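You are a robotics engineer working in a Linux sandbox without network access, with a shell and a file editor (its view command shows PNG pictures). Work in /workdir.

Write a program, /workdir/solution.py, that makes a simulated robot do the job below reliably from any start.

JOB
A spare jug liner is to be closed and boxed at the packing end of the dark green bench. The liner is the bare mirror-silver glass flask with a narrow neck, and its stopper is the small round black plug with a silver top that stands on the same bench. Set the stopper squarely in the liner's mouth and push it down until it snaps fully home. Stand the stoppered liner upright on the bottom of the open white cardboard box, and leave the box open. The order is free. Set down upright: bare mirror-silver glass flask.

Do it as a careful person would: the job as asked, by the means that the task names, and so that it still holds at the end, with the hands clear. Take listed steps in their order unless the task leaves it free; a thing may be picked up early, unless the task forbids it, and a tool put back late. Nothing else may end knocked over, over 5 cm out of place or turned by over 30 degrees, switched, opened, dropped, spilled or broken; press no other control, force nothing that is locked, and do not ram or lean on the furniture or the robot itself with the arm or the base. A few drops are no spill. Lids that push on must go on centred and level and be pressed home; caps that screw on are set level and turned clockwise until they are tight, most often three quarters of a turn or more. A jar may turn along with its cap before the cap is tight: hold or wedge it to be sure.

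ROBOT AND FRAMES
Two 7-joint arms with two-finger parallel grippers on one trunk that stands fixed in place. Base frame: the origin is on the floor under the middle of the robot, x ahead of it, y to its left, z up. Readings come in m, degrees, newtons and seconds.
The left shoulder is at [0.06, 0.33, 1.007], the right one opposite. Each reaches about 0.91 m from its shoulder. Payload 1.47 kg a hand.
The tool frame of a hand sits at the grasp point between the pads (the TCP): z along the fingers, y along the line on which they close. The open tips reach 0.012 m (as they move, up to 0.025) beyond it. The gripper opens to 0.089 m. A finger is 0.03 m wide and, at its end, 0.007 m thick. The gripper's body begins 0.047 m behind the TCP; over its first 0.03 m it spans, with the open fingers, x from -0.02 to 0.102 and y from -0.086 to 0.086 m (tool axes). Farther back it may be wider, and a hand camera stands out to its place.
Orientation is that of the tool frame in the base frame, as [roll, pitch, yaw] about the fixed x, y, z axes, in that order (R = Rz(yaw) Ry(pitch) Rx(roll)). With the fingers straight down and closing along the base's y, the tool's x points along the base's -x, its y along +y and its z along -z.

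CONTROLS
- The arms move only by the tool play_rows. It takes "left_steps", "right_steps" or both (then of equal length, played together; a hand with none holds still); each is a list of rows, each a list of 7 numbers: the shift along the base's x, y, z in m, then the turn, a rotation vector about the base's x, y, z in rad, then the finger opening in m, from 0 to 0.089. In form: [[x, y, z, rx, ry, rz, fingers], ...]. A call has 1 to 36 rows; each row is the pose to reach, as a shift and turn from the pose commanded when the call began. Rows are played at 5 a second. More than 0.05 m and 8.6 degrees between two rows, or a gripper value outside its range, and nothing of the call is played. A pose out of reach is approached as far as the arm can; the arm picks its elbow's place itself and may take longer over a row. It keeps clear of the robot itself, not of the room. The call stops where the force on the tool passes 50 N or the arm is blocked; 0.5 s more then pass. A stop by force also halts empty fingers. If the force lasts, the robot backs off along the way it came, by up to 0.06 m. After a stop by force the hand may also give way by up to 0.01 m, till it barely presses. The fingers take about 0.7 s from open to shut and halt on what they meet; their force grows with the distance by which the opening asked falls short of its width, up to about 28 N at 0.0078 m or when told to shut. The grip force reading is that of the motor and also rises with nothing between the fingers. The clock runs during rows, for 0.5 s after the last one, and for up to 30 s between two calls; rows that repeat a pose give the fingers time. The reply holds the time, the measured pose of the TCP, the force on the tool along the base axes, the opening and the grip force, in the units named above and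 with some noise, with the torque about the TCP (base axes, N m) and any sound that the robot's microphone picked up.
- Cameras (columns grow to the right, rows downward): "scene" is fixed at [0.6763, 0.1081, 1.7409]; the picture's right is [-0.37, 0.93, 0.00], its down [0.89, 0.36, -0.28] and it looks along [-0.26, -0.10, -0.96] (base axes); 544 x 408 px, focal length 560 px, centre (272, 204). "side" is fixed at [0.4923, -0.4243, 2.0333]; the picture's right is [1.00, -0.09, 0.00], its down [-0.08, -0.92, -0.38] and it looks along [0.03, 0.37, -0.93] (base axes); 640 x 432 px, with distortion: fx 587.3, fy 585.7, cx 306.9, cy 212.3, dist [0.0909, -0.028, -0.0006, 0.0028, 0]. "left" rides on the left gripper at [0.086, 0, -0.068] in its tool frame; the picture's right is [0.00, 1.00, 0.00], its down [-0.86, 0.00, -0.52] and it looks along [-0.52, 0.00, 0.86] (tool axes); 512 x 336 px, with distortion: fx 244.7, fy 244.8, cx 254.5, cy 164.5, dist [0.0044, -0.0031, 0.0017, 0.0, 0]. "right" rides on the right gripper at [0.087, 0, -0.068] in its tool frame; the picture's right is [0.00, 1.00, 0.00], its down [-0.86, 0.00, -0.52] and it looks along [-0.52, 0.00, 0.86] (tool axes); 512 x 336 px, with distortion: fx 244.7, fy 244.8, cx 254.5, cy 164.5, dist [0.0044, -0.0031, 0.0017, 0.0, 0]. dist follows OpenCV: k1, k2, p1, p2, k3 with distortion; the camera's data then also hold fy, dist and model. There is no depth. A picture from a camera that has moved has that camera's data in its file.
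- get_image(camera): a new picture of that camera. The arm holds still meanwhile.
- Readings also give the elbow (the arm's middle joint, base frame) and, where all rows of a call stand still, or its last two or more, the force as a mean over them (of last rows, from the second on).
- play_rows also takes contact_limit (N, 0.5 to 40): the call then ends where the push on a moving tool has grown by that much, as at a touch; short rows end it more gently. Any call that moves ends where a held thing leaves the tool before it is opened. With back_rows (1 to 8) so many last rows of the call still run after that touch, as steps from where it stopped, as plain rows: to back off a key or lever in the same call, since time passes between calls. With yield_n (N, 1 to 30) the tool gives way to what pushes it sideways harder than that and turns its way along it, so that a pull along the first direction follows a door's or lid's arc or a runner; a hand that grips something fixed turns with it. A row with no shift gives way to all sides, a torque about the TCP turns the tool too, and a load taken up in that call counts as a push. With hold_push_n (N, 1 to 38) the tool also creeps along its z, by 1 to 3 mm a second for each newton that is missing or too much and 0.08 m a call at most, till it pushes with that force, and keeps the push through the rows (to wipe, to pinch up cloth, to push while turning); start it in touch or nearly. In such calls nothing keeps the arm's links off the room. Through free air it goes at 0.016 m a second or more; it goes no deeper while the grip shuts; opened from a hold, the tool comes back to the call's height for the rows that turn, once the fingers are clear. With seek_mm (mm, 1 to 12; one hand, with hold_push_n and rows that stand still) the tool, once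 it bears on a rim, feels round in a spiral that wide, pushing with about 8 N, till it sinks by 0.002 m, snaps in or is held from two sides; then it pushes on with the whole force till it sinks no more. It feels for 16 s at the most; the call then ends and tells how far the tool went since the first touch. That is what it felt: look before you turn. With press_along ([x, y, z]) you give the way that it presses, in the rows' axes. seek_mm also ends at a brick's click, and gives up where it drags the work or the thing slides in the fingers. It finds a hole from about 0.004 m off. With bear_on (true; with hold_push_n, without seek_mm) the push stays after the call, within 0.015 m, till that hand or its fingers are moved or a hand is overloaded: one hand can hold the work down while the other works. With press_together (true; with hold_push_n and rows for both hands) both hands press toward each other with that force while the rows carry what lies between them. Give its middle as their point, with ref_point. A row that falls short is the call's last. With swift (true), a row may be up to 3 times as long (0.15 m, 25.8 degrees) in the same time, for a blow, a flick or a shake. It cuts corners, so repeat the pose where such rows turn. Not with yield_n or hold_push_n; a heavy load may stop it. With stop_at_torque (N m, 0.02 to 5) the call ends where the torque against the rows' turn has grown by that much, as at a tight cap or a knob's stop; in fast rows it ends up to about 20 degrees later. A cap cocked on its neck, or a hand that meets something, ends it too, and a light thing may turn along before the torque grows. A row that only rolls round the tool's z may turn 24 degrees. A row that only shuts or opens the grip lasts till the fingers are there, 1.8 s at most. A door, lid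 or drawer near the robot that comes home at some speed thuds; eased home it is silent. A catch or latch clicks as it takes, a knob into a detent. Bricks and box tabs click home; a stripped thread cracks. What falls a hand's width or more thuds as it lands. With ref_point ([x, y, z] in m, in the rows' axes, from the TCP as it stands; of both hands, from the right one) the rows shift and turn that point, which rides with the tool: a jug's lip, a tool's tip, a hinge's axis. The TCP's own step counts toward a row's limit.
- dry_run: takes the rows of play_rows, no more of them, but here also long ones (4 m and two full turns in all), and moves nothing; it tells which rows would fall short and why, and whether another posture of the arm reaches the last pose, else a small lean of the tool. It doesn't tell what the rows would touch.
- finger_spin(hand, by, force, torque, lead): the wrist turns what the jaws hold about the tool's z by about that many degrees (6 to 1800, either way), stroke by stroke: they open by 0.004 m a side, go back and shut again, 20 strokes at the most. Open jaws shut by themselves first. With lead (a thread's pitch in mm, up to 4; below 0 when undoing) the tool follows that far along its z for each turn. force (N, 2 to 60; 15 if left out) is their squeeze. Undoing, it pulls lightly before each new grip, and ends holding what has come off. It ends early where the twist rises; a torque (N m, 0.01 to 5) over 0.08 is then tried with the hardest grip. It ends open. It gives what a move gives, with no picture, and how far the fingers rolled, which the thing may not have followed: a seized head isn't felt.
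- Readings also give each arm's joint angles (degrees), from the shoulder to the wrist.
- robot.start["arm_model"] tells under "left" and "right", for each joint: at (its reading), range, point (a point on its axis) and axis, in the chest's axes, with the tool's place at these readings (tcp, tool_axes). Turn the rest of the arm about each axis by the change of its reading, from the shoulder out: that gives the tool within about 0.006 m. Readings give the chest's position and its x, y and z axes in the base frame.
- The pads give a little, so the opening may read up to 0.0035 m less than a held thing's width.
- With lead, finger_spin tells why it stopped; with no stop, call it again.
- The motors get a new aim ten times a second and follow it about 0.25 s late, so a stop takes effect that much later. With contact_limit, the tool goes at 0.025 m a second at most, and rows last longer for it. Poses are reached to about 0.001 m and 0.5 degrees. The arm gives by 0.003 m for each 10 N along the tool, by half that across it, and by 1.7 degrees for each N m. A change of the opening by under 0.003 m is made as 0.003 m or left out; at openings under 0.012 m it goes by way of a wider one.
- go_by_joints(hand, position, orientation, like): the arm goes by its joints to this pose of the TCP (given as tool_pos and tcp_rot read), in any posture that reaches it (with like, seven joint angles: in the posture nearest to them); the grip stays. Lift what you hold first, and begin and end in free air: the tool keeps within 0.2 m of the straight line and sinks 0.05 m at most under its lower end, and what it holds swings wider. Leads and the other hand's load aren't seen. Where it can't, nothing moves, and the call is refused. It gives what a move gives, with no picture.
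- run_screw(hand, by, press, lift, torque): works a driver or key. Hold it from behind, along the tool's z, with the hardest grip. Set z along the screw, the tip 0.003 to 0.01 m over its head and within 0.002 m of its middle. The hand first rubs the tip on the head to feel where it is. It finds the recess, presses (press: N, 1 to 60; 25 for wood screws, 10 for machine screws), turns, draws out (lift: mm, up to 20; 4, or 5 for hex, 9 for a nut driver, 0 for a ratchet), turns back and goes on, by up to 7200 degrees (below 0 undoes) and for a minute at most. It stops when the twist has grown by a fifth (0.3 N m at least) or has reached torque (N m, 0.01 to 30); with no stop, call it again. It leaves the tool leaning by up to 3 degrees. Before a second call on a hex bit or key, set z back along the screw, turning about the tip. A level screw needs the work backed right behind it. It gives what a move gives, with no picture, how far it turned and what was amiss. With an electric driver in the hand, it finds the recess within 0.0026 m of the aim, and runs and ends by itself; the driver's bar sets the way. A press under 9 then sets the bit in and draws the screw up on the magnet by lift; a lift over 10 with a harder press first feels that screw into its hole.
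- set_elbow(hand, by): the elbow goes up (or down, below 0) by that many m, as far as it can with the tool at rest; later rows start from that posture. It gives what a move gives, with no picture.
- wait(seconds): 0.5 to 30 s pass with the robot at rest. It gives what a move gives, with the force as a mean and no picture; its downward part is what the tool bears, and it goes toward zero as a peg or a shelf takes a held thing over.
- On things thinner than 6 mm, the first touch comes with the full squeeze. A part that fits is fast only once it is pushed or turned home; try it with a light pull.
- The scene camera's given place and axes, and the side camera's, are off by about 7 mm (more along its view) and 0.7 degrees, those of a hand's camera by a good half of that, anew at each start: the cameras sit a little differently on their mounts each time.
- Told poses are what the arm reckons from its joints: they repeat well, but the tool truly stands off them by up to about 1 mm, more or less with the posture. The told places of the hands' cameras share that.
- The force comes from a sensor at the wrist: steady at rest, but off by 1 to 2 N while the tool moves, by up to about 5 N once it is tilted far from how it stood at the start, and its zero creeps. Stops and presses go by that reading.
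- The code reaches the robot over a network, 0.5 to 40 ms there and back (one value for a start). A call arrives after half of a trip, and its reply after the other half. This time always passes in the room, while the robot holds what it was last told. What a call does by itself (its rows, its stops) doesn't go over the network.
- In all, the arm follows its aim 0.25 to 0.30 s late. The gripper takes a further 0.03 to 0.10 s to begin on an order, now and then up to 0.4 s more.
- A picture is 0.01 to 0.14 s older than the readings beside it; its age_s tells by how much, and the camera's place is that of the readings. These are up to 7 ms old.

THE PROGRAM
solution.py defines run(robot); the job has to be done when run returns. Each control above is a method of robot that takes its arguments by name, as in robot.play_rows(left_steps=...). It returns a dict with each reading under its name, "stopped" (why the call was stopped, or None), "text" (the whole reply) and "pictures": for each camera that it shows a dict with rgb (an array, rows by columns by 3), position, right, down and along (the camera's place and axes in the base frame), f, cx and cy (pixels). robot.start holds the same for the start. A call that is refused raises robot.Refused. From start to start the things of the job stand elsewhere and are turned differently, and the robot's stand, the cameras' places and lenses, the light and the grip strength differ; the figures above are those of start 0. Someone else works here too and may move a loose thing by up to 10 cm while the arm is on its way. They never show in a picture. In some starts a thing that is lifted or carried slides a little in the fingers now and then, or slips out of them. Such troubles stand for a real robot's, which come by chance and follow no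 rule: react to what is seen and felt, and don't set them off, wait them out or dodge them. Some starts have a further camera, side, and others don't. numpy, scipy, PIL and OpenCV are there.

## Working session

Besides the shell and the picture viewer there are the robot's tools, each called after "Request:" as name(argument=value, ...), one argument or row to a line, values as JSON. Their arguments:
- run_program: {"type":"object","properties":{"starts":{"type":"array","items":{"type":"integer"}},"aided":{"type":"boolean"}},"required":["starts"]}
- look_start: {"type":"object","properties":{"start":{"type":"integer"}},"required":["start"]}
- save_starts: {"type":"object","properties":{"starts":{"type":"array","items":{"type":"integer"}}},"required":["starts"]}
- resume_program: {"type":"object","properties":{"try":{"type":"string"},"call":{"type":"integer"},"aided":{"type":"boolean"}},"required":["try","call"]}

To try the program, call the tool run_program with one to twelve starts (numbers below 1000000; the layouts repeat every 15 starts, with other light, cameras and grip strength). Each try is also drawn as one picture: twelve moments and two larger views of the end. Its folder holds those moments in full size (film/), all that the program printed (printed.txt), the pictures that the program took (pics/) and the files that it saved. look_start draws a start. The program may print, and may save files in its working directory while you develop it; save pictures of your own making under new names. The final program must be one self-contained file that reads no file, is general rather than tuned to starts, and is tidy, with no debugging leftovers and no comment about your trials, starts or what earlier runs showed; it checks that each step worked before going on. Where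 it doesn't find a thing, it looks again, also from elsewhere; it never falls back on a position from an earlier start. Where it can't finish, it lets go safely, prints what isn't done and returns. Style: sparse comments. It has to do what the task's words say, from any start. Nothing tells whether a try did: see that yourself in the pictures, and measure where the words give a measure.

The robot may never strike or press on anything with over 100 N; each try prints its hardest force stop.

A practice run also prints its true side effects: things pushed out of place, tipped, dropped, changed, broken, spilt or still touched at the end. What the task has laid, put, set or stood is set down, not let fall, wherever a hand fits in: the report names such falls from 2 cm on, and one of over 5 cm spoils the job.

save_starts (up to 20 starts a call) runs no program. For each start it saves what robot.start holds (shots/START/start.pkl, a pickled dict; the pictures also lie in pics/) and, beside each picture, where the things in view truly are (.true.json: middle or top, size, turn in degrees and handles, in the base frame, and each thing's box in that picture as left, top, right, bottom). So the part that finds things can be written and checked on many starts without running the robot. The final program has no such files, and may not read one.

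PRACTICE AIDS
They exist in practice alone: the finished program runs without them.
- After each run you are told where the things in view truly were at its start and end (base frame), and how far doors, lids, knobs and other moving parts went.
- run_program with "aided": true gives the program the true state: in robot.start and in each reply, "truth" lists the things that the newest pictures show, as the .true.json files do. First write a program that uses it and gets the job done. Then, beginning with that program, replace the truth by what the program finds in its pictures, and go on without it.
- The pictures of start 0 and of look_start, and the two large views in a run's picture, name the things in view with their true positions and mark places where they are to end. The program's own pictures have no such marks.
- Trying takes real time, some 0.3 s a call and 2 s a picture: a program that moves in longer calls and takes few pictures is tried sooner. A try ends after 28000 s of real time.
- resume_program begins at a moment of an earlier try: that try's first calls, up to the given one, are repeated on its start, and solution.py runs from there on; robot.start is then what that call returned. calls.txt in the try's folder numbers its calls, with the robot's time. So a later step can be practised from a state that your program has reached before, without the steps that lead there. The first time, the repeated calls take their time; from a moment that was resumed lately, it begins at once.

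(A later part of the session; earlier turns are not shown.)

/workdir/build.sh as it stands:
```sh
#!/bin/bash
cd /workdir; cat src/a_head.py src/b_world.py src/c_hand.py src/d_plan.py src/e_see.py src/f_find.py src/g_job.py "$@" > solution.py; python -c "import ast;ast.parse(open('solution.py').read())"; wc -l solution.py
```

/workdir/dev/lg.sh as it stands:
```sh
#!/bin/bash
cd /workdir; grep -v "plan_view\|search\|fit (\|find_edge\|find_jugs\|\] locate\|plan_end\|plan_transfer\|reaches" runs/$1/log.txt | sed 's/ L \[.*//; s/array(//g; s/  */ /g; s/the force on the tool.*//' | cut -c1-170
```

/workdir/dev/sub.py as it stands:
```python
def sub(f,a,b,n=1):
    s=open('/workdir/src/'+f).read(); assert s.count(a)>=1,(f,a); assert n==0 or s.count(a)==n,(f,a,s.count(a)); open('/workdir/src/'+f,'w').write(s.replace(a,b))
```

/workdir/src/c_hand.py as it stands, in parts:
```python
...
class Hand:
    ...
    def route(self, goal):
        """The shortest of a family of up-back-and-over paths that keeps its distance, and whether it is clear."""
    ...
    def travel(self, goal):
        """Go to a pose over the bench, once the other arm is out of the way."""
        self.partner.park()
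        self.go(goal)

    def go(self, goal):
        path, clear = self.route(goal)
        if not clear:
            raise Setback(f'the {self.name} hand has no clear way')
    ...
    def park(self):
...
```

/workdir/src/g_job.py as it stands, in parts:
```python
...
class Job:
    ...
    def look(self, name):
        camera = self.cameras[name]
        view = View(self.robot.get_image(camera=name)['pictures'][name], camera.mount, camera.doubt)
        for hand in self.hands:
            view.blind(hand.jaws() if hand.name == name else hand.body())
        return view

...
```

```bash
cd /workdir; for r in runs/05[6-8]_*; do echo "== $r"; dev/lg.sh $(basename $r) | grep -v "measure_grip\|take\|enter_mouth\|press"; done
```

```text
== runs/056_start85
[24] walk_round ('left', [0.5948, 0.2462, 0.7502]))
[31] plan_righting [('right', [ 0.5563, 0.0163, 0.796 , -211.4013, -70. ]), [ 0.6113, 0.0014, 0.9025, -211.4013, 20. ])), ('right', [ 0.5563, 0.0163, 0.796 , -211.4013, -
[39] grasp 0.0464
 call 41 196.2 play_rows None tilt 1 stopped in row 5 (right hand): 
[41] touch_down 0.009613503103948706
[50] walk_round ('left', [0.6148, 0.0024, 0.7502]))
[57] grasp 0.0695
 call 69 243.7 play_rows None tilt 0 stopped in row 10 (left hand): 
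[69] touch_down 0.01191178769962331
 call 77 252.8 play_rows snap tilt 0 None
[90] walk_round ('right', [0.6145, 0.0017, 0.8879]))
[100] grasp 0.0692
 call 110 324.6 play_rows None tilt 0 stopped in row 16 (right hand): 
[110] touch_down 0.01214824498759115
Done: the stoppered liner stands upright in the open box.
cpu 18.931541904
== runs/057_start57
[15] find_dark_spot [0.692 0.16 0.78 ]
[25] walk_round ('right', [ 0.6868, 0.1607, 0.7856, 64.07 , 23.4084]))
[33] plan_righting [('left', [ 0.5571, -0.0159, 0.796 , 228.683 , 13. ]), [ 0.5917, 0.0233, 0.9025, 263.683 , 103. ])), ('left', [ 0.5571, -0.0159, 0.796 , 48.683 , -13. 
[41] grasp 0.0461
 call 43 149.2 play_rows None tilt 1 stopped in row 5 (left hand): 
[43] touch_down 0.010043494743777304
[48] plan_upturn None
[48] plan_upturn ('left', [ 0.682 , 0.1508, 0.794 , 18.9198, 30. ]), [ 0. , 0. , 0.002, 30. ]))
Setback: the left hand has no clear way.
[64] find_dark_spot [0.688 0.156 0.78 ]
[66] plan_upturn None
[66] plan_upturn ('left', [ 0.6849, 0.1521, 0.794 , 19.0993, 30. ]), [ 0. , 0. , 0.002, 30. ]))
ODD 69 207.2 jug stopper [0.681, 0.146, 0.779] [0.682, 0.141, 0.778] tilt 70 yaw 20.0 14.0
[69] grasp 0.0701
 call 74 231.5 play_rows None tilt 0 stopped in row 16 (left hand): 
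[74] touch_down 0.011900000000000022
ODD 75 233.0 jug stopper [0.592, 0.175, 0.778] [0.588, 0.165, 0.779] tilt 71 yaw -61.0 -11.0
[76] put_back [ 0.6027 0.1748 0.8539 304.0616 30. ]
[79] plan_upturn ('left', [ 0.6035, 0.1537, 0.794 , 151.9557, -10. ]), [ -0.0086, 0. , -0.0033, -79.1374]))
[82] grasp 0.0691
 call 85 266.3 play_rows None tilt 0 stopped in row 15 (left hand): 
[85] touch_down 0.014291443297022699
[87] put_back [ 0.6009 0.1479 0.8616 105.7085 -79.1374]
[97] walk_round ('left', [0.5923, 0.0248, 0.75 ]))
[105] grasp 0.0696
 call 117 326.9 play_rows None tilt 0 stopped in row 6 (left hand): 
[117] touch_down 0.022398923590620123
 call 121 330.8 play_rows None tilt 0 stopped in row 5 (left hand): 
[121] touch_down 0.022821009477982934
 call 125 335.4 play_rows None tilt 0 stopped in row 8 (left hand): 
[125] touch_down 0.01091147240282575
 call 132 343.4 play_rows snap tilt 1 None
[146] grasp 0.0691
 call 155 398.9 play_rows None tilt 0 stopped in row 14 (right hand): 
[155] touch_down 0.013286415349148317
Done: the stoppered liner stands upright in the open box.
cpu 39.324242294
== runs/058_start40
[24] walk_round ('left', [0.6001, 0.2399, 0.7499]))
[30] plan_righting [('left', [ 0.765, 0.156, 0.796, 180.929, -13. ]), [ 0.6245, 0.0743, 0.9025, 215.929 , -103. ])), ('left', [ 0.765, 0.156, 0.796, 180.929, -26. ]), [ 0
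[35] grasp 0.0464
ODD 36 122.5 bare glass liner [0.692, 0.154, 0.797] [0.627, 0.075, 0.828] tilt 1 yaw -88.0 -77.0
 call 37 123.8 play_rows None tilt 1 stopped in row 4 (left hand): 
[37] touch_down 0.010903329946352125
[46] walk_round ('left', [0.6258, 0.074 , 0.7502]))
[55] grasp 0.0696
ODD 60 166.3 jug stopper [0.6, 0.24, 0.792] [0.639, 0.081, 0.979] tilt 7 yaw -90.0 -93.0
 call 69 178.1 play_rows None tilt 0 stopped in row 11 (left hand): 
[69] touch_down 0.011080317894531011
 call 76 186.2 play_rows snap tilt 1 None
[87] walk_round ('right', [0.6256, 0.0754, 0.8882]))
[97] grasp 0.0692
 call 106 254.9 play_rows None tilt 0 stopped in row 16 (right hand): 
[106] touch_down 0.0131437584445806
Done: the stoppered liner stands upright in the open box.
cpu 19.694484915
```

```bash
cd /workdir; python - <<'EOF'
import sys; sys.path.insert(0,'dev')
from sub import sub
sub('c_hand.py','''        """Go to a pose over the bench, once the other arm is out of the way."""
        self.partner.park()
        self.go(goal)

    def go(self, goal):
        path, clear = self.route(goal)
''','''        """Go to a pose over the bench once the other arm is parked; by way of its own parking place if need be."""
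        self.partner.park()
        path, clear = self.route(goal)
        if not clear:
            self.park()
            path, clear = self.route(goal)
        self.go(path, clear)

    def go(self, path, clear):
''')
sub('c_hand.py','            self.go(goal)\n','            self.go(*self.route(goal))\n')
EOF
cut -c1-110 runs/041_start87/calls.txt | sed 's/play_rows/p/g; s/get_image/G/g; s/ s / /g' | tr '\n' '|'; ls runs/041_start87/pics | grep png | tr '\n' ' '
```

```text
1 1.2 wait|2 3.1 p|3 4.3 wait|4 5.9 p|5 9.1 p|6 10.3 set_elbow|7 13.2 p|8 13.3 G|9 13.4 G|10 14.8 set_elbow|11 17.4 p|12 17.4 G|13 19.6 p|14 19.7 G|15 22.5 p|16 23.6 set_elbow|17 26.7 p|18 26.7 G|19 29.0 p|20 29.0 G|21 31.4 p|22 40.9 p|23 44.1 p|24 44.2 G|25 48.7 p|26 48.8 G|27 53.5 p|28 53.6 G|29 55.0 set_elbow|30 57.0 p|31 57.0 G|32 63.8 p|33 63.8 G|34 65.1 wait|35 67.7 p|36 69.5 p|37 69.5 G|38 71.4 p|39 72.5 wait|40 79.4 p|41 79.4 G|42 81.5 p|43 81.5 G|44 83.8 wait|45 86.4 p|46 87.5 wait|47 91.9 p|48 92.0 G|49 92.0 G|50 95.3 p|51 95.3 G|52 97.6 p|53 97.6 G|54 100.2 p|55 107.6 p|56 107.7 G|57 113.3 p|58 113.3 G|59 115.4 p|60 115.5 G|61 117.3 p|62 117.3 G|63 118.6 p|64 119.5 p|65 121.2 p|66 121.2 G|67 122.7 p|68 123.6 p|69 125.1 p|70 125.2 G|71 126.6 p|72 127.6 p|73 129.1 p|74 129.2 G|75 130.6 p|76 131.6 p|77 133.1 p|78 133.2 G|79 135.4 p|80 136.4 p|81 137.8 p|82 137.9 G|83 139.3 p|84 140.3 p|85 141.8 p|86 141.8 G|87 144.2 p|88 145.1 p|89 146.6 p|90 146.6 G|91 148.1 p|92 149.0 p|93 150.5 p|94 150.6 G|95 152.0 p|96 153.0 p|97 154.5 p|98 154.5 G|99 156.0 p|100 156.9 p|101 158.4 p|102 158.5 G|103 159.9 p|104 160.9 p|105 162.3 p|106 162.3 G|107 163.8 p|108 164.8 p|109 166.2 p|110 166.3 G|111 167.7 p|112 168.7 p|113 170.3 p|114 170.3 G|115 172.0 p|116 172.9 p|117 174.3 p|118 174.3 G|119 176.0 p|120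 177.0 p|121 178.4 p|122 178.5 G|123 179.9 p|124 180.9 p|125 182.4 p|126 182.5 G|127 183.9 p|128 184.9 p|129 186.3 p|130 186.4 G|131 188.0 p|132 189.0 p|133 190.5 p|134 190.5 G|135 192.0 p|136 192.9 p|137 194.5 p|138 194.5 G|139 196.2 p|140 197.1 p|141 198.6 p|142 198.6 G|143 200.0 p|144 201.0 p|145 202.4 p|146 202.5 G|147 205.0 p|148 205.9 p|149 207.4 p|150 207.4 G|151 209.1 p|152 210.0 p|153 211.5 p|154 211.6 G|155 214.1 p|156 215.1 p|157 216.5 p|158 216.6 G|159 219.1 p|160 220.1 p|161 221.7 p|162 221.7 G|163 223.1 p|164 224.1 p|165 225.6 p|166 225.6 G|167 227.1 p|168 228.0 p|169 230.1 p|170 231.3 wait|171 232.4 p|172 233.6 p|173 234.8 p|174 235.9 p|175 237.1 p|176 238.3 p|177 239.4 p|178 240.6 p|179 242.2 p|180 244.3 p|181 249.7 p|182 253.7 p|183 257.5 p|184 257.5 G|185 258.7 set_elbow|186 264.3 p|187 264.4 G|188 265.8 set_elbow|189 268.6 p|190 268.6 G|191 271.7 p|192 271.8 G|193 277.6 p|194 281.2 p|195 281.2 G|196 283.8 p|197 283.8 G|198 285.1 wait|199 287.7 p|200 289.5 p|201 289.5 G|202 291.4 p|203 292.5 wait|204 297.6 p|205 301.7 p|206 301.8 G|207 303.3 p|208 312.8 p|209 312.9 G|210 316.6 p|211 318.1 p|212 320.3 p|213 322.1 p|214 322.1 G|215 323.6 wait|216 324.8 wait|217 326.8 p|218 330.0 p|000_left.png 000_right.png 000_scene.png 000_side.png 010_scene.png 011_side.png 014_left.png 017_left.png 022_right.png 024_right.png 029_left.png 032_left.png 034_left.png 038_left.png 041_left.png 046_left.png 051_left.png 053_left.png 060_scene.png 061_side.png 063_right.png 066_right.png 070_left.png 073_left.png 075_left.png 077_left.png 082_left.png 086_left.png 091_left.png 095_left.png 100_left.png 104_left.png 109_left.png 113_left.png 118_left.png 122_left.png 127_left.png 131_left.png 136_left.png 140_left.png 144_left.png 149_left.png 153_left.png 158_left.png 162_left.png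 166_left.png 171_left.png 175_left.png 179_left.png 184_left.png 188_left.png 193_left.png 213_right.png 216_right.png 220_right.png 222_right.png 225_right.png 228_right.png 232_right.png 238_right.png 241_right.png 247_right.png 
```

View /workdir/runs/041_start87/film.png

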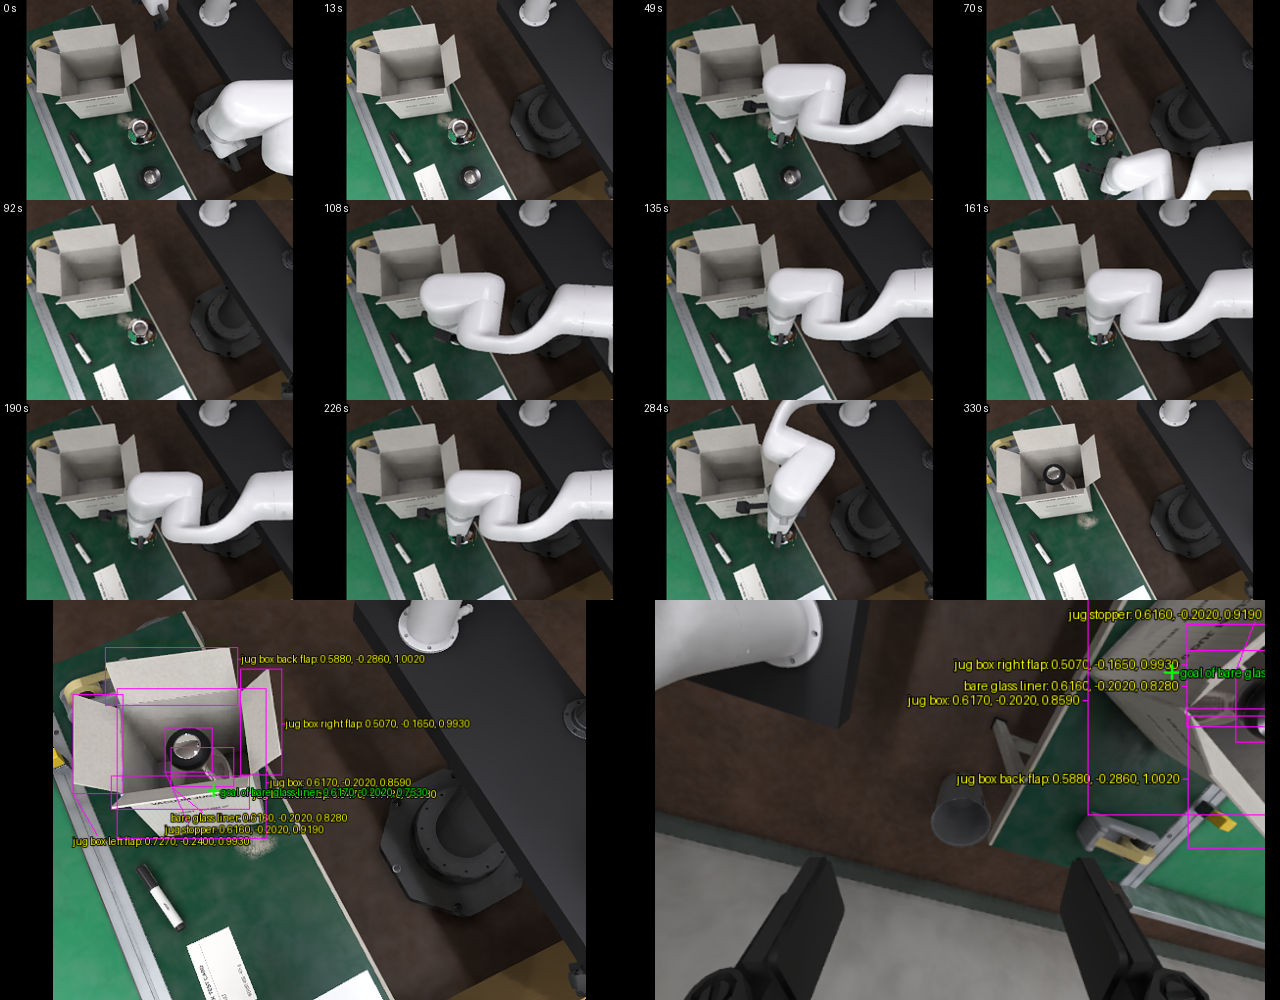

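```bash
cd /workdir; python - <<'EOF'
import cv2,numpy as np
fs=['029','032','034','046','051','053','070','073','075','077','082','193']
ims=[cv2.imread(f'/workdir/runs/041_start87/pics/{f}_left.png') for f in fs]
ims=[cv2.resize(i[20:336,96:416],None,fx=1.2,fy=1.2,interpolation=cv2.INTER_CUBIC) for i in ims]
cv2.imwrite('/workdir/dev/m1.png',np.vstack([np.hstack(ims[k:k+4]) for k in(0,4,8)]))
EOF
cat runs/041_start87/pics/051_left.json
```

```text
{"position": [0.6197, -0.0375, 1.0722], "right": [-0.6109, -0.7918, 0.0001], "down": [-0.6778, 0.5231, 0.5167], "along": [-0.4091, 0.3155, -0.8562], "f": 244.7, "cx": 254.5, "cy": 164.5, "fy": 244.8, "dist": [0.0044, -0.0031, 0.0017, 0.0, 0], "model": "radial", "age_s": 0.042}
```

View /workdir/dev/m1.png

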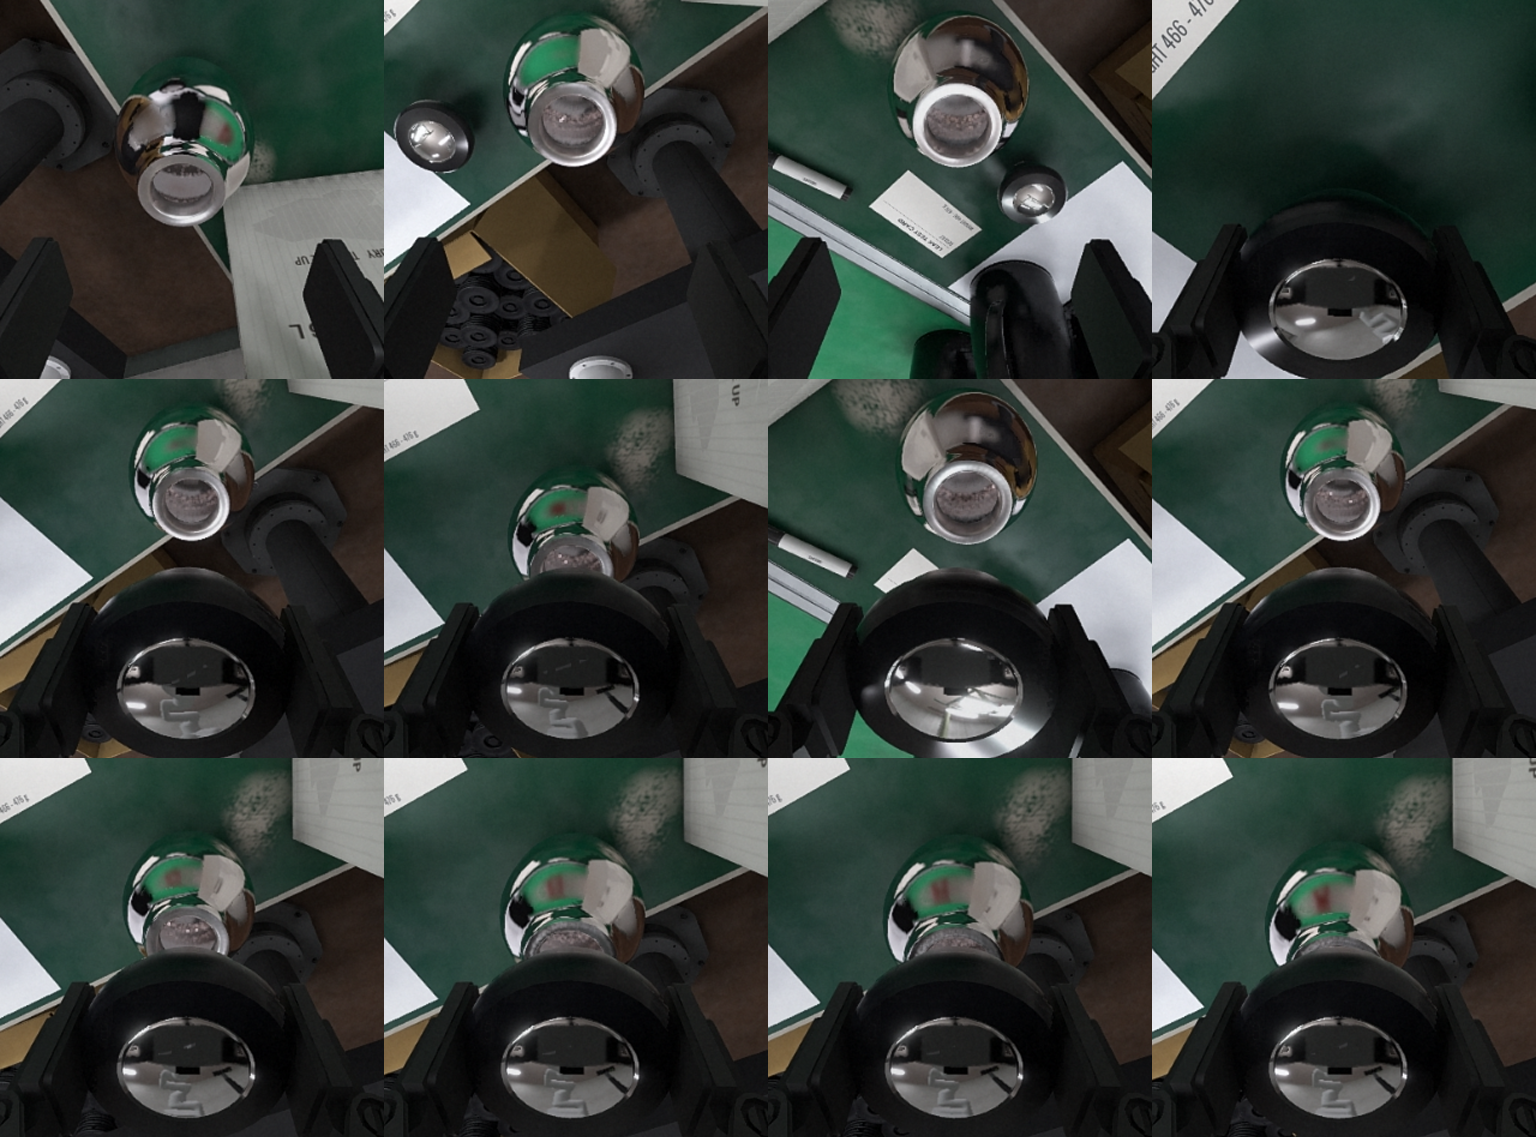

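```bash
cd /workdir; ls; wc -l src/*.py; cat build.sh; awk 'length>120' src/[a-g]_*.py
```

```text
build.sh
dev
old
pics
runs
shots
solution.py
src
start0
    84 src/a_head.py
   132 src/b_world.py
   317 src/c_hand.py
   184 src/d_plan.py
   268 src/e_see.py
   148 src/f_find.py
   481 src/g_job.py
   150 src/z_aided.py
    75 src/z_dev.py
    13 src/z_exp.py
    14 src/z_flip.py
   146 src/z_tol.py
    15 src/z_views.py
  2027 total
#!/bin/bash
cd /workdir; cat src/a_head.py src/b_world.py src/c_hand.py src/d_plan.py src/e_see.py src/f_find.py src/g_job.py "$@" > solution.py; python -c "import ast;ast.parse(open('solution.py').read())"; wc -l solution.py
```

```bash
cd /workdir; cat src/a_head.py src/b_world.py src/c_hand.py
```

```text
"""Close a glass jug liner with its stopper and stand it in the open box.

Things are found by matching their known shapes to the pictures. Every grip, view and path is
searched for reach and clearance. The stopper is pressed home on the bench, and the liner is
then carried by it. After a step that fails, the bench is surveyed again, and a liner or stopper
that has been knocked over is stood up first.
"""
import itertools

import cv2
import numpy as np
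from scipy import ndimage, spatial
from scipy.spatial.transform import Rotation

UP = np.array([0.0, 0.0, 1.0])
BENCH, BENCH_AREA = 0.75, ((0.42, 0.86), (-0.5, 0.5))
FREE_STRIP = (0.045, 0.15)
TRAVEL_HEIGHT, FAR = 1.15, 0.15

# Round things as stacks of (radius, bottom, top) cylinders, and their edges as (radius, height).
LINER_HEIGHT = 0.151
LINER_SOLID = [(0.05, 0.0, 0.115), (0.037, 0.115, 0.132), (0.026, 0.132, LINER_HEIGHT)]
STOPPER_HEIGHT, CAP_WIDTH = 0.055, 0.07
STOPPER_SOLID = [(0.016, 0.0, 0.021), (0.028, 0.021, 0.04), (0.035, 0.04, STOPPER_HEIGHT)]
RIM, MOUTH, DOME = (0.02315, 0.1497), (0.0171, 0.1485), (0.02074, 0.0537)
CAP = [(0.0338, 0.04), (0.0347, 0.0483), (0.0317, 0.0525)]
COLLAR = [(0.028, 0.04), (0.0274, 0.0222)]
PLUG = [(0.0159, 0.021), (0.0159, 0.0007)]

# The liner as (radius, height): its profile, spheres that fill it, and its bright part when it lies.
NECK = [RIM, (0.0235, 0.146), (0.021, 0.134)]
BODY = [(0.021, 0.001), (0.034, 0.011), (0.041, 0.02), (0.0445, 0.029), (0.046, 0.038), (0.0467, 0.048),
        (0.0467, 0.058), (0.0465, 0.069), (0.046, 0.08), (0.045, 0.091), (0.0428, 0.1), (0.0395, 0.109),
        (0.034, 0.118), (0.022, 0.133)]
LINER_SPHERES = [(0.05, 0.046), (0.051, 0.068), (0.049, 0.09), (0.033, 0.122)]
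LINER_OUTLINE = [(0.02, 0.002), (0.036, 0.012), (0.043, 0.03), (0.043, 0.095), (0.021, 0.135), (0.021, 0.15)]
LINER_RADIUS, BOTTOM_CURVE, LIP_HEIGHT, LIP_WIDTH = 0.046, 0.042, 0.1475, 0.047

# Heights over a thing's foot: of the grip on the stopper; of the stopper's foot and the belly on the liner.
GRIP_HEIGHT, SEATED, BELLY = 0.046, 0.138, 0.07

# How the stopper can rest, as (height of its cap's middle, rise of its axis in degrees).
UPRIGHT, ON_SIDE, ON_HEAD = (GRIP_HEIGHT, 90), (0.0355, 24), (0.009, -90)

# Box walls as (direction, distance from the middle, half length, height); flaps hinge on top.
BOX_WALLS = [(0, 0.0925, 0.073, 0.215), (90, 0.0725, 0.093, 0.218),
             (180, 0.0925, 0.073, 0.215), (270, 0.0725, 0.093, 0.218)]
FLAP_LENGTH, FLAP_INSET, FLAP_ANGLES = 0.0745, 0.0035, (40, 30, 40, 30)
BOX_FLOOR, BOX_RISE = 0.003, 0.26

WIDE, RELEASE = 0.089, 0.082
CAMERA_MOUNT = np.array([0.086, 0.0, -0.068])
MOUNT_SPREAD = [0.002, 0.002, 0.004, 0.004, 0.004, 0.004]
FEWEST_MARKS = 20
WRIST_REACH, WRIST_BACK, WRIST_OFFSET = 0.634, 0.247, 0.076
UPPER_ARM, FOREARM, ELBOW_SWING = 0.2977, 0.3511, 30
FOREARM_RADII = np.array([0.06, 0.06, 0.07, 0.09, 0.115])


class Setback(Exception):
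    """A step did not work; the job goes on from a fresh look."""


def unit(v):
    return v / np.maximum(np.linalg.norm(v, axis=-1, keepdims=True), 1e-9)


def heading(degrees):
    a = np.radians(degrees)
    return np.stack([np.cos(a), np.sin(a), np.zeros_like(a)], -1)


def turn(vector):
    return Rotation.from_rotvec(vector).as_matrix()


def grid(*axes):
    return np.array(list(itertools.product(*axes)), float)


def raised(pose, height):
    return pose + [0, 0, height, 0, 0]


# ---------------------------------------------------------------- shapes and clearance

def box_plates(box):
    """Walls, then flaps, as (middle of the lower edge, along, up, half length, height).

    A box is [x, y, yaw, four flap angles].
    """
    walls, flaps = [], []
    for (angle, distance, half, height), flap in zip(BOX_WALLS, np.radians(box[3:])):
        out, along = heading(box[2] + angle), heading(box[2] + angle + 90)
        foot = np.array([box[0], box[1], BENCH]) + distance * out
        walls.append((foot, along, UP, half, height))
        flaps.append((foot + height * UP, along, np.cos(flap) * UP + np.sin(flap) * out,
                      half - FLAP_INSET, FLAP_LENGTH))
    return walls + flaps


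def box_distance(points, box):
    nearest = np.full(points.shape[:-1], np.inf)
    for foot, along, up, half, height in box_plates(box):
        axes = np.stack([along, up, np.cross(along, up)], 1)
        local = points @ axes - (foot + up * height / 2) @ axes
        beyond = np.maximum(np.abs(local) - [half, height / 2, 0], 0)
        nearest = np.minimum(nearest, np.einsum('...i,...i', beyond, beyond))
    return np.sqrt(nearest) - 0.0015


def standing(foot):
    return np.asarray(foot), np.eye(3)


def lying(mouth):
    """The foot and axes of a liner on its side, from the [x, y, z, heading] of its mouth."""
    axis = heading(mouth[3])
    return mouth[:3] - LINER_HEIGHT * axis, np.column_stack([np.cross(UP, axis), UP, axis])


def tipped(cap):
    """The foot and axes of a stopper, from the [x, y, z, heading, rise] of its cap."""
    axes = Rotation.from_euler('yz', [90 - cap[4], cap[3]], degrees=True).as_matrix()
    return cap[:3] - GRIP_HEIGHT * axes[:, 2], axes


def resting(place, rest=UPRIGHT, yaw=0):
    """The cap of a stopper that rests like this on the bench."""
    return np.array([*place[:2], BENCH + rest[0], yaw, rest[1]])


def solid_distance(points, solid, foot, axes):
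    local = (points - foot) @ axes
    height, radius = local[..., 2], np.linalg.norm(local[..., :2], axis=-1)
    return np.min([np.hypot(np.maximum(radius - r, 0),
                            np.maximum(np.maximum(low - height, height - high), 0))
                   for r, low, high in solid], 0)


class World:
    """Where things are believed to be: the bench's edge, the box, the feet of liner and stopper, the jugs.

    A fallen liner is known by its mouth instead, a stopper that may be tipped by its cap.
    Until the box is known, all the space that it could take up counts as filled.
    """

    def __init__(self):
        self.edge = None
        self.forget()

    def forget(self):
        self.box = self.liner = self.fallen = self.stopper = self.tipped = self.jugs = None

    def distance(self, points, skip=()):
        found = [np.full(points.shape[:-1], FAR)]
        if 'bench' not in skip:
            before = 0 if self.edge is None else np.maximum(self.edge - 0.03 - points[..., 0], 0)
            found.append(points[..., 2] - BENCH + np.minimum(before, 0.08))
        if self.box is None:
            found.append(np.hypot(np.maximum(BENCH_AREA[0][0] - points[..., 0], 0),
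                                  np.maximum(points[..., 2] - BENCH - 0.29, 0)))
        elif 'box' not in skip:
            found.append(box_distance(points, self.box))
        for name, solid, place, values in (('liner', LINER_SOLID, standing, self.liner),
                                           ('liner', LINER_SOLID, lying, self.fallen),
                                           ('stopper', STOPPER_SOLID, standing, self.stopper),
                                           ('stopper', STOPPER_SOLID, tipped, self.tipped)):
            if values is not None and name not in skip:
                found.append(solid_distance(points, solid, *place(values)))
        if self.jugs is not None:
            found.append(self.jugs.query(points, distance_upper_bound=FAR)[0])
        return np.min(found, 0)


def hand_spheres(opening):
    """The hand as rows of [x, y, z, radius] in the tool frame."""
    tip, knuckle_y, knuckle_z = (np.interp(opening, [0, 0.07, WIDE], v) for v in
                                 ([0.025, 0.02, 0.014], [0.045, 0.07, 0.077], [-0.05, -0.056, -0.064]))
    finger = opening / 2 + 0.006
    rows = [(0.092, 0, -0.078, 0.021), (0.07, 0, -0.096, 0.01), (0.05, 0, -0.11, 0.01),
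            (-0.038, 0, -0.095, 0.024), (0, 0, -0.07, 0.028), (0, 0, -0.17, 0.043),
            (0, 0, -0.21, 0.043), (0, 0, -0.25, 0.045)]
    for s in (-1, 1):
        rows += [(x, s * finger, tip - back, 0.008) for x in (-0.009, 0.009)
                 for back in (0.006, 0.022, 0.038)]
        rows += [(0, s * knuckle_y, knuckle_z, 0.011),
                 (0, s * (knuckle_y + finger) / 2, (knuckle_z + tip - 0.04) / 2, 0.013),
                 (0, s * 0.027, -0.07, 0.029), (0, s * 0.021, -0.1, 0.034), (0, s * 0.013, -0.133, 0.039),
                 (0.015, s * 0.042, -0.056, 0.012), (-0.015, s * 0.042, -0.056, 0.012)]
    return np.array(rows)


def gripped(grip):
    """The stopper's foot and axes in the tool frame.

    A grip is the cap's [ahead, across, up] from the TCP, and the tool's tilt that holds it upright.
    """
    upright = turn([0, np.radians(grip[3] - 180), 0])
    return upright @ (grip[:3] - GRIP_HEIGHT * UP), upright


def load_of(grip, with_liner):
    """The point by which a load is steered, and the load as spheres, in the tool frame."""
    rows = [(0, 0, 0.013, 0.019), (0, 0, 0.034, 0.03)]
    rows += [(0.025 * x, 0.025 * y, 0.047, 0.012) for x, y, _ in heading(np.arange(0, 360, 45))]
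    if with_liner:
        rows += [(0, 0, height - SEATED, radius) for radius, height in LINER_SPHERES]
    foot, upright = gripped(grip)
    return foot + with_liner * (BELLY - SEATED) * upright[:, 2], carried(np.array(rows), foot, upright)


def carried(spheres, origin, axes):
    return np.column_stack([origin + spheres[:, :3] @ axes.T, spheres[:, 3]])


# ---------------------------------------------------------------- arms

class Hand:
    """One arm. A pose is [x, y, z, yaw, tilt] of a point that rides with the tool.

    Tilt is about the closing line. A pose out of reach leans toward the shoulder about that point.
    """

    def __init__(self, robot, name, world):
        self.robot, self.name, self.world, self.partner = robot, name, world, None
        self.side = 1 if name == 'left' else -1
        self.reading = dict(robot.start)
        self.shoulder = (np.array(self.reading['chest position'])
                         + self.reading['arm_model'][name]['point'][0])
        self.aim = self.measured()
        self.opening, self.width = WIDE, CAP_WIDTH
        self.point, self.grip, self.load = np.zeros(3), None, None
        self.snapped = False
        tcp, (_, across, along) = self.aim[0], self.aim[1].T
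        yaw = self.wound(np.degrees(np.arctan2(-across[0], across[1])) + 20 * self.side, tcp) - 20 * self.side
        self.pose = np.array([*tcp, yaw, np.degrees(np.arctan2(along @ heading(yaw), -along[2]))])

    def call(self, control, **arguments):
        try:
            reply = getattr(self.robot, control)(**arguments)
        except self.robot.Refused as refusal:
            raise Setback(f'the robot refused a move: {refusal}') from None
        self.reading.update(reply)
        self.snapped |= 'snap' in str(reply.get('heard'))

    def read(self, key):
        return np.array(self.reading[f'{self.name}_{key}'])

    def measured(self):
        return self.read('tool_pos'), Rotation.from_euler('xyz', self.read('tcp_rot'), degrees=True).as_matrix()

    def bearing(self, place):
        return np.degrees(np.arctan2(*(np.asarray(place)[..., :2] - self.shoulder[:2]).T[::-1]))

    def yaws(self, place, step=15):
        """The yaws that the last joint allows over this place."""
        return self.bearing(place) + self.side * np.arange(35, 336, step)

    def wound(self, yaw, place):
        """This yaw within the turn that the last joint has over this place."""
        return self.bearing(place) + self.side * (self.side * (yaw - self.bearing(place)) % 360)

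    def wrist(self, tcp, axes):
        along = axes[..., 2]
        flange = tcp - WRIST_BACK * along
        home = self.shoulder - flange
        return flange + WRIST_OFFSET * unit(home - np.sum(home * along, -1, keepdims=True) * along)

    def frames(self, poses, point=None):
        """The TCPs, tool axes, leans and wrist distances of these poses."""
        poses = np.atleast_2d(poses)
        point = self.point if point is None else point
        place = poses[:, :3]
        angles = np.column_stack([180 - poses[:, 4], poses[:, 3]])
        upright = Rotation.from_euler('yz', angles, degrees=True).as_matrix()
        hinge = np.cross(unit((place - self.shoulder) * [1, 1, 0]), UP)

        def leaned(rows, lean):
            axes = turn(hinge[rows] * np.radians(lean)[:, None]) @ upright[rows]
            tcp = place[rows] - axes @ point
            return tcp, axes, np.linalg.norm(self.wrist(tcp, axes) - self.shoulder, axis=1)

        every, lean = np.arange(len(poses)), np.zeros(len(poses))
        far = every[leaned(every, lean)[2] > WRIST_REACH]
        if len(far):
            low, high = np.zeros(len(far)), np.full(len(far), 40.0)
            for _ in range(7):
                middle = (low + high) / 2
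                short = leaned(far, middle)[2] > WRIST_REACH
                low, high = np.where(short, middle, low), np.where(short, high, middle)
            lean[far] = high
        tcp, axes, stretch = leaned(every, lean)
        return tcp, axes, lean, stretch

    def elbow(self, wrist, swing):
        """The elbow's place when it is swung outward from its highest by so many degrees."""
        span = np.linalg.norm(wrist - self.shoulder, axis=-1, keepdims=True)
        along = (wrist - self.shoulder) / span
        part = (span ** 2 + UPPER_ARM ** 2 - FOREARM ** 2) / (2 * span)
        up, swing = unit(UP - along[..., 2:] * along), np.radians(swing)
        aside = np.cos(swing) * up + self.side * np.sin(swing) * np.cross(up, along)
        return self.shoulder + part * along + np.sqrt(np.maximum(UPPER_ARM ** 2 - part ** 2, 0)) * aside

    def wrist_turns(self, tcp, axes):
        """Whether the last joint is off its stops and the wrist is not stretched straight."""
        wrist = self.wrist(tcp, axes)
        x, y, z = np.einsum('ni,nij->jn', unit(self.elbow(wrist, ELBOW_SWING / 2) - wrist), axes)
        return (np.abs(np.degrees(np.arctan2(y, x))) > 28) & (np.abs(z) < 0.95)

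    def forearm_clearance(self, tcp, axes, skip):
        wrist = self.wrist(tcp, axes)
        centres = np.linspace(wrist, self.elbow(wrist, ELBOW_SWING), len(FOREARM_RADII), axis=1)
        return (self.world.distance(centres, skip) - FOREARM_RADII).min(1)

    def clearance(self, tcp, axes, spheres, skip=()):
        centres = tcp[:, None] + spheres[:, :3] @ axes.transpose(0, 2, 1)
        return (self.world.distance(centres, skip) - spheres[:, 3]).min(1)

    def room(self, poses, skip=(), point=None, load=None, opening=None):
        """Clearance (below 0 where out of reach), lean and wrist distance at each pose."""
        tcp, axes, lean, stretch = self.frames(poses, point)
        load = self.load if load is None else load
        opening = opening or (WIDE if load is None else CAP_WIDTH)
        free = np.minimum(self.clearance(tcp, axes, hand_spheres(opening), skip),
                          self.forearm_clearance(tcp, axes, skip))
        if load is not None:
            free = np.minimum(free, self.clearance(tcp, axes, load, (*skip, 'bench')))
        steep = np.abs(np.atleast_2d(poses)[:, 4]) < 46
        reachable = (stretch <= WRIST_REACH + 0.002) & (stretch > 0.25) & (steep | self.wrist_turns(tcp, axes))
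        return np.where(reachable, free, -0.1), lean, stretch

    def path_room(self, paths, point, load):
        """The least clearance along each path with the liner; below 0 where it would pitch by leaning."""
        free = np.full(len(paths), -0.1)
        if len(paths):
            poses = paths.reshape(-1, 5)
            tcp, axes, lean, _ = self.frames(poses, point)
            pitch = lean * np.cos(np.radians(poses[:, 3] - self.bearing(poses)))
            able = ((np.abs(pitch) < 5) & (lean < 30) & self.wrist_turns(tcp, axes)).reshape(len(paths), -1).all(1)
            if able.any():
                room = self.room(paths[able].reshape(-1, 5), ('liner',), point, load, RELEASE)[0]
                free[able] = room.reshape(able.sum(), -1).min(1)
        return free

    def set_point(self, point):
        self.point = np.array(point, float)
        self.pose[:3] = self.aim[0] + self.aim[1] @ self.point

    def hold(self, grip, with_liner=False):
        """Note how the stopper sits in the fingers; None for an empty hand."""
        self.grip = grip
        point, self.load = (np.zeros(3), None) if grip is None else load_of(grip, with_liner)
        self.set_point(point)

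    def body(self):
        """The hand, its load and the arm as spheres in the base frame."""
        tcp, axes = self.measured()
        own = hand_spheres(self.read('opening'))
        joints = [self.wrist(tcp, axes), self.read('elbow'), self.shoulder]
        links = np.concatenate([np.linspace(a, b, 7) for a, b in zip(joints, joints[1:])])
        return np.vstack([carried(own if self.load is None else np.vstack([own, self.load]), tcp, axes),
                          np.column_stack([links, np.full(len(links), 0.06)])])

    def jaws(self):
        own = hand_spheres(self.read('opening'))
        return carried(own[(np.abs(own[:, 1]) > 0.03) & (own[:, 3] < 0.014)], *self.measured())

    def steps(self, tcps, axes):
        turns = Rotation.from_matrix(np.array(axes) @ self.aim[1].T).as_rotvec()
        rows = np.column_stack([np.array(tcps) - self.aim[0], turns, np.full(len(turns), self.opening)])
        return {f'{self.name}_steps': rows.tolist()}

    def reaches(self, path):
        self.call('dry_run', **self.steps(*self.frames(path)[:2]))
        return 'would fall short' not in self.reading['text']

    def play(self, tcps, axes, **options):
        """Send these frames as the rows of one call; tell whether it ran to its end."""
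        self.call('play_rows', **self.steps(tcps, axes), **options)
        stopped = self.reading['stopped']
        self.aim = self.measured() if stopped else (np.array(tcps[-1]), np.array(axes[-1]))
        return not stopped

    def follow(self, path, step=0.035, twist=7.0, **options):
        """Move through these poses; tell whether the last one was reached."""
        corners = [self.pose, self.pose, *np.atleast_2d(path)]
        fine = np.concatenate([np.linspace(a, b, 300) for a, b in zip(corners, corners[1:])])
        tcp, axes = self.frames(np.vstack([self.pose, fine]))[:2]
        astray = np.maximum(1 - np.arange(len(tcp)) / 300, 0)[:, None]
        tcp = tcp + astray * (self.aim[0] - tcp[0])
        axes = turn(astray * Rotation.from_matrix(self.aim[1] @ axes[0].T).as_rotvec()) @ axes
        angle = np.degrees(Rotation.from_matrix(axes[1:] @ axes[:-1].transpose(0, 2, 1)).magnitude())
        effort = np.cumsum(np.maximum(np.linalg.norm(np.diff(tcp, axis=0), axis=1) / step, angle / twist))
        count = int(np.ceil(effort[-1])) + 1
        marks = np.interp(np.arange(1, count + 2), [0, 1, count, count + 1],
                          [0, 0.5 / count, 1 - 0.5 / count, 1]) * effort[-1]
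        picks = np.minimum(np.searchsorted(effort, marks), len(fine) - 1)
        picks[-1] = len(fine) - 1
        swept = np.cumsum(angle)[picks]
        parts = max(int(np.ceil(len(picks) / 36)), int(np.ceil(swept[-1] / 150)))
        while any(np.ptp(s) > 160 for s in np.array_split(swept, parts)):
            parts += 1
        for part in np.array_split(picks, parts):
            done = self.play(tcp[part + 1], axes[part + 1], **options)
            here, turned = self.measured()
            if not done or np.linalg.norm(here - self.aim[0]) > 0.006:
                gap = (np.linalg.norm(tcp[1:] - here, axis=1)
                       + 0.05 * np.linalg.norm(axes[1:] - turned, axis=(1, 2)))
                self.aim, self.pose = (here, turned), fine[gap.argmin()].copy()
                self.set_point(self.point)
                return False
            self.pose = fine[part[-1]].copy()
        return True

    def route(self, goal):
        """The shortest of a family of up-back-and-over paths that keeps its distance, and whether it is clear."""
        start, goal = self.pose, np.array(goal, float)
        top = max(start[2], goal[2])
        paths = [np.array([start, start, (start + goal) / 2, (start + goal) / 2, goal, goal])]
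        for rise, lift, first, last, late in grid((0, 0.05, 0.1, 0.17, 0.25), (0.3, 1), (0, 0.07, 0.15),
                                                  (0, 0.07, 0.15), (0, 1)):
            a, b, c, d = start.copy(), start.copy(), goal.copy(), goal.copy()
            b[2] = c[2] = top + rise
            a[2], d[2] = a[2] + lift * (b[2] - a[2]), d[2] + lift * (c[2] - d[2])
            b[:2] -= first * heading(self.bearing(start))[:2]
            c[:2] -= last * heading(self.bearing(goal))[:2]
            if late and first + last == 0:
                continue
            if late:
                b[0] = c[0] = min(b[0], c[0])
            paths.append(np.array([start, a, b, c, d, goal]))
        lengths = [np.linalg.norm(np.diff(p[:, :3], axis=0), axis=1).sum() for p in paths]
        wanted = min(0.025, self.room([start, goal])[0].min() - 0.003)
        best = (-np.inf, None)
        for index in np.argsort(lengths, kind='stable'):
            path = paths[index]
            counts = [2 + int(np.linalg.norm((b - a) * [1, 1, 1, 0.002, 0.004]) / 0.012)
                      for a, b in zip(path, path[1:])]
            free = self.room(np.concatenate([np.linspace(a, b, n) for a, b, n in
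                                             zip(path, path[1:], counts)]))[0].min()
            if free > best[0] + 0.001:
                best = (free, path[1:])
            if free >= wanted:
                break
        return best[1], best[0] >= min(wanted, 0.004)

    def move(self, path, **options):
        if not self.follow(path, **options):
            raise Setback(f'the {self.name} hand was stopped on its way ({self.reading["stopped"]})')

    def raise_elbow(self):
        if self.read('elbow')[2] < self.elbow(self.wrist(*self.aim), 0.7 * ELBOW_SWING)[2]:
            self.call('set_elbow', hand=self.name, by=0.2)

    def travel(self, goal):
        """Go to a pose over the bench once the other arm is parked; by way of its own parking place if need be."""
        self.partner.park()
        path, clear = self.route(goal)
        if not clear:
            self.park()
            path, clear = self.route(goal)
        self.go(path, clear)

    def go(self, path, clear):
        if not clear:
            raise Setback(f'the {self.name} hand has no clear way')
        self.raise_elbow()
        self.move(path, **({} if self.load is None else {'step': 0.025, 'twist': 5}))

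    def trim(self):
        """Take out what the tool stands off its aim."""
        wanted, self.aim = self.aim, self.measured()
        self.play([wanted[0]] * 2, [wanted[1]] * 2)

    def touch_down(self, pose):
        """Sink gently toward this pose; gives the height over it at which the load came to rest."""
        free = self.follow(pose, step=0.003, contact_limit=3)
        if free or not self.holds():
            raise Setback('nothing bore the load where it should have')
        return self.pose[2] - pose[2]

    def fingers(self, opening):
        self.opening = opening
        self.play([self.aim[0]] * 4, [self.aim[1]] * 4)

    def force(self):
        self.call('wait', seconds=0.6)
        return self.read('mean force')

    def grasp(self, part, narrowest, widest):
        self.fingers(0)
        self.width = self.read('opening')
        if not narrowest < self.width < widest:
            raise Setback(f'the fingers did not close on the {part}')

    def holds(self):
        return self.opening == 0 and abs(self.read('opening') - self.width) < 0.005

    def press(self, most):
        """Push straight down in small steps until a snap is heard or the push is too hard; then ease off."""
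        (start, level), rest = self.measured(), self.force()
        self.snapped = False
        for _ in range(16):
            here, axes = self.measured()
            shift = (start - here) * [1, 1, 0] - 0.003 * UP
            self.play([self.aim[0] + shift] * 3, [level @ axes.T @ self.aim[1]] * 3)
            push, sunk = (self.read('mean force') - rest)[2], start[2] - self.measured()[0][2]
            if self.snapped or self.reading['stopped'] or push > most or sunk > 0.009:
                break
        eased = np.array([*start[:2], self.measured()[0][2]])
        self.play([(self.aim[0] + eased) / 2, eased, eased], [self.aim[1], level, level])
        self.set_point(self.point)
        return self.snapped

    def let_go(self, opening=WIDE):
        self.fingers(opening)
        self.hold(None)
        self.move(raised(self.pose, 0.06), step=0.012)

    def rise(self):
        height = TRAVEL_HEIGHT - (0 if self.grip is None else 0.08) - self.pose[2]
        if height > 0.005:
            self.follow(self.route(raised(self.pose, height))[0], step=0.02)

    def park(self):
        goal = np.array([0.33, 0.33 * self.side, TRAVEL_HEIGHT, 70 * self.side, 0])
        if self.grip is not None:
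            goal[[2, 4]] = TRAVEL_HEIGHT - 0.08, np.clip(self.grip[3], -40, 40)
        if np.abs(self.pose - goal).max() > 0.005:
            self.go(*self.route(goal))
```

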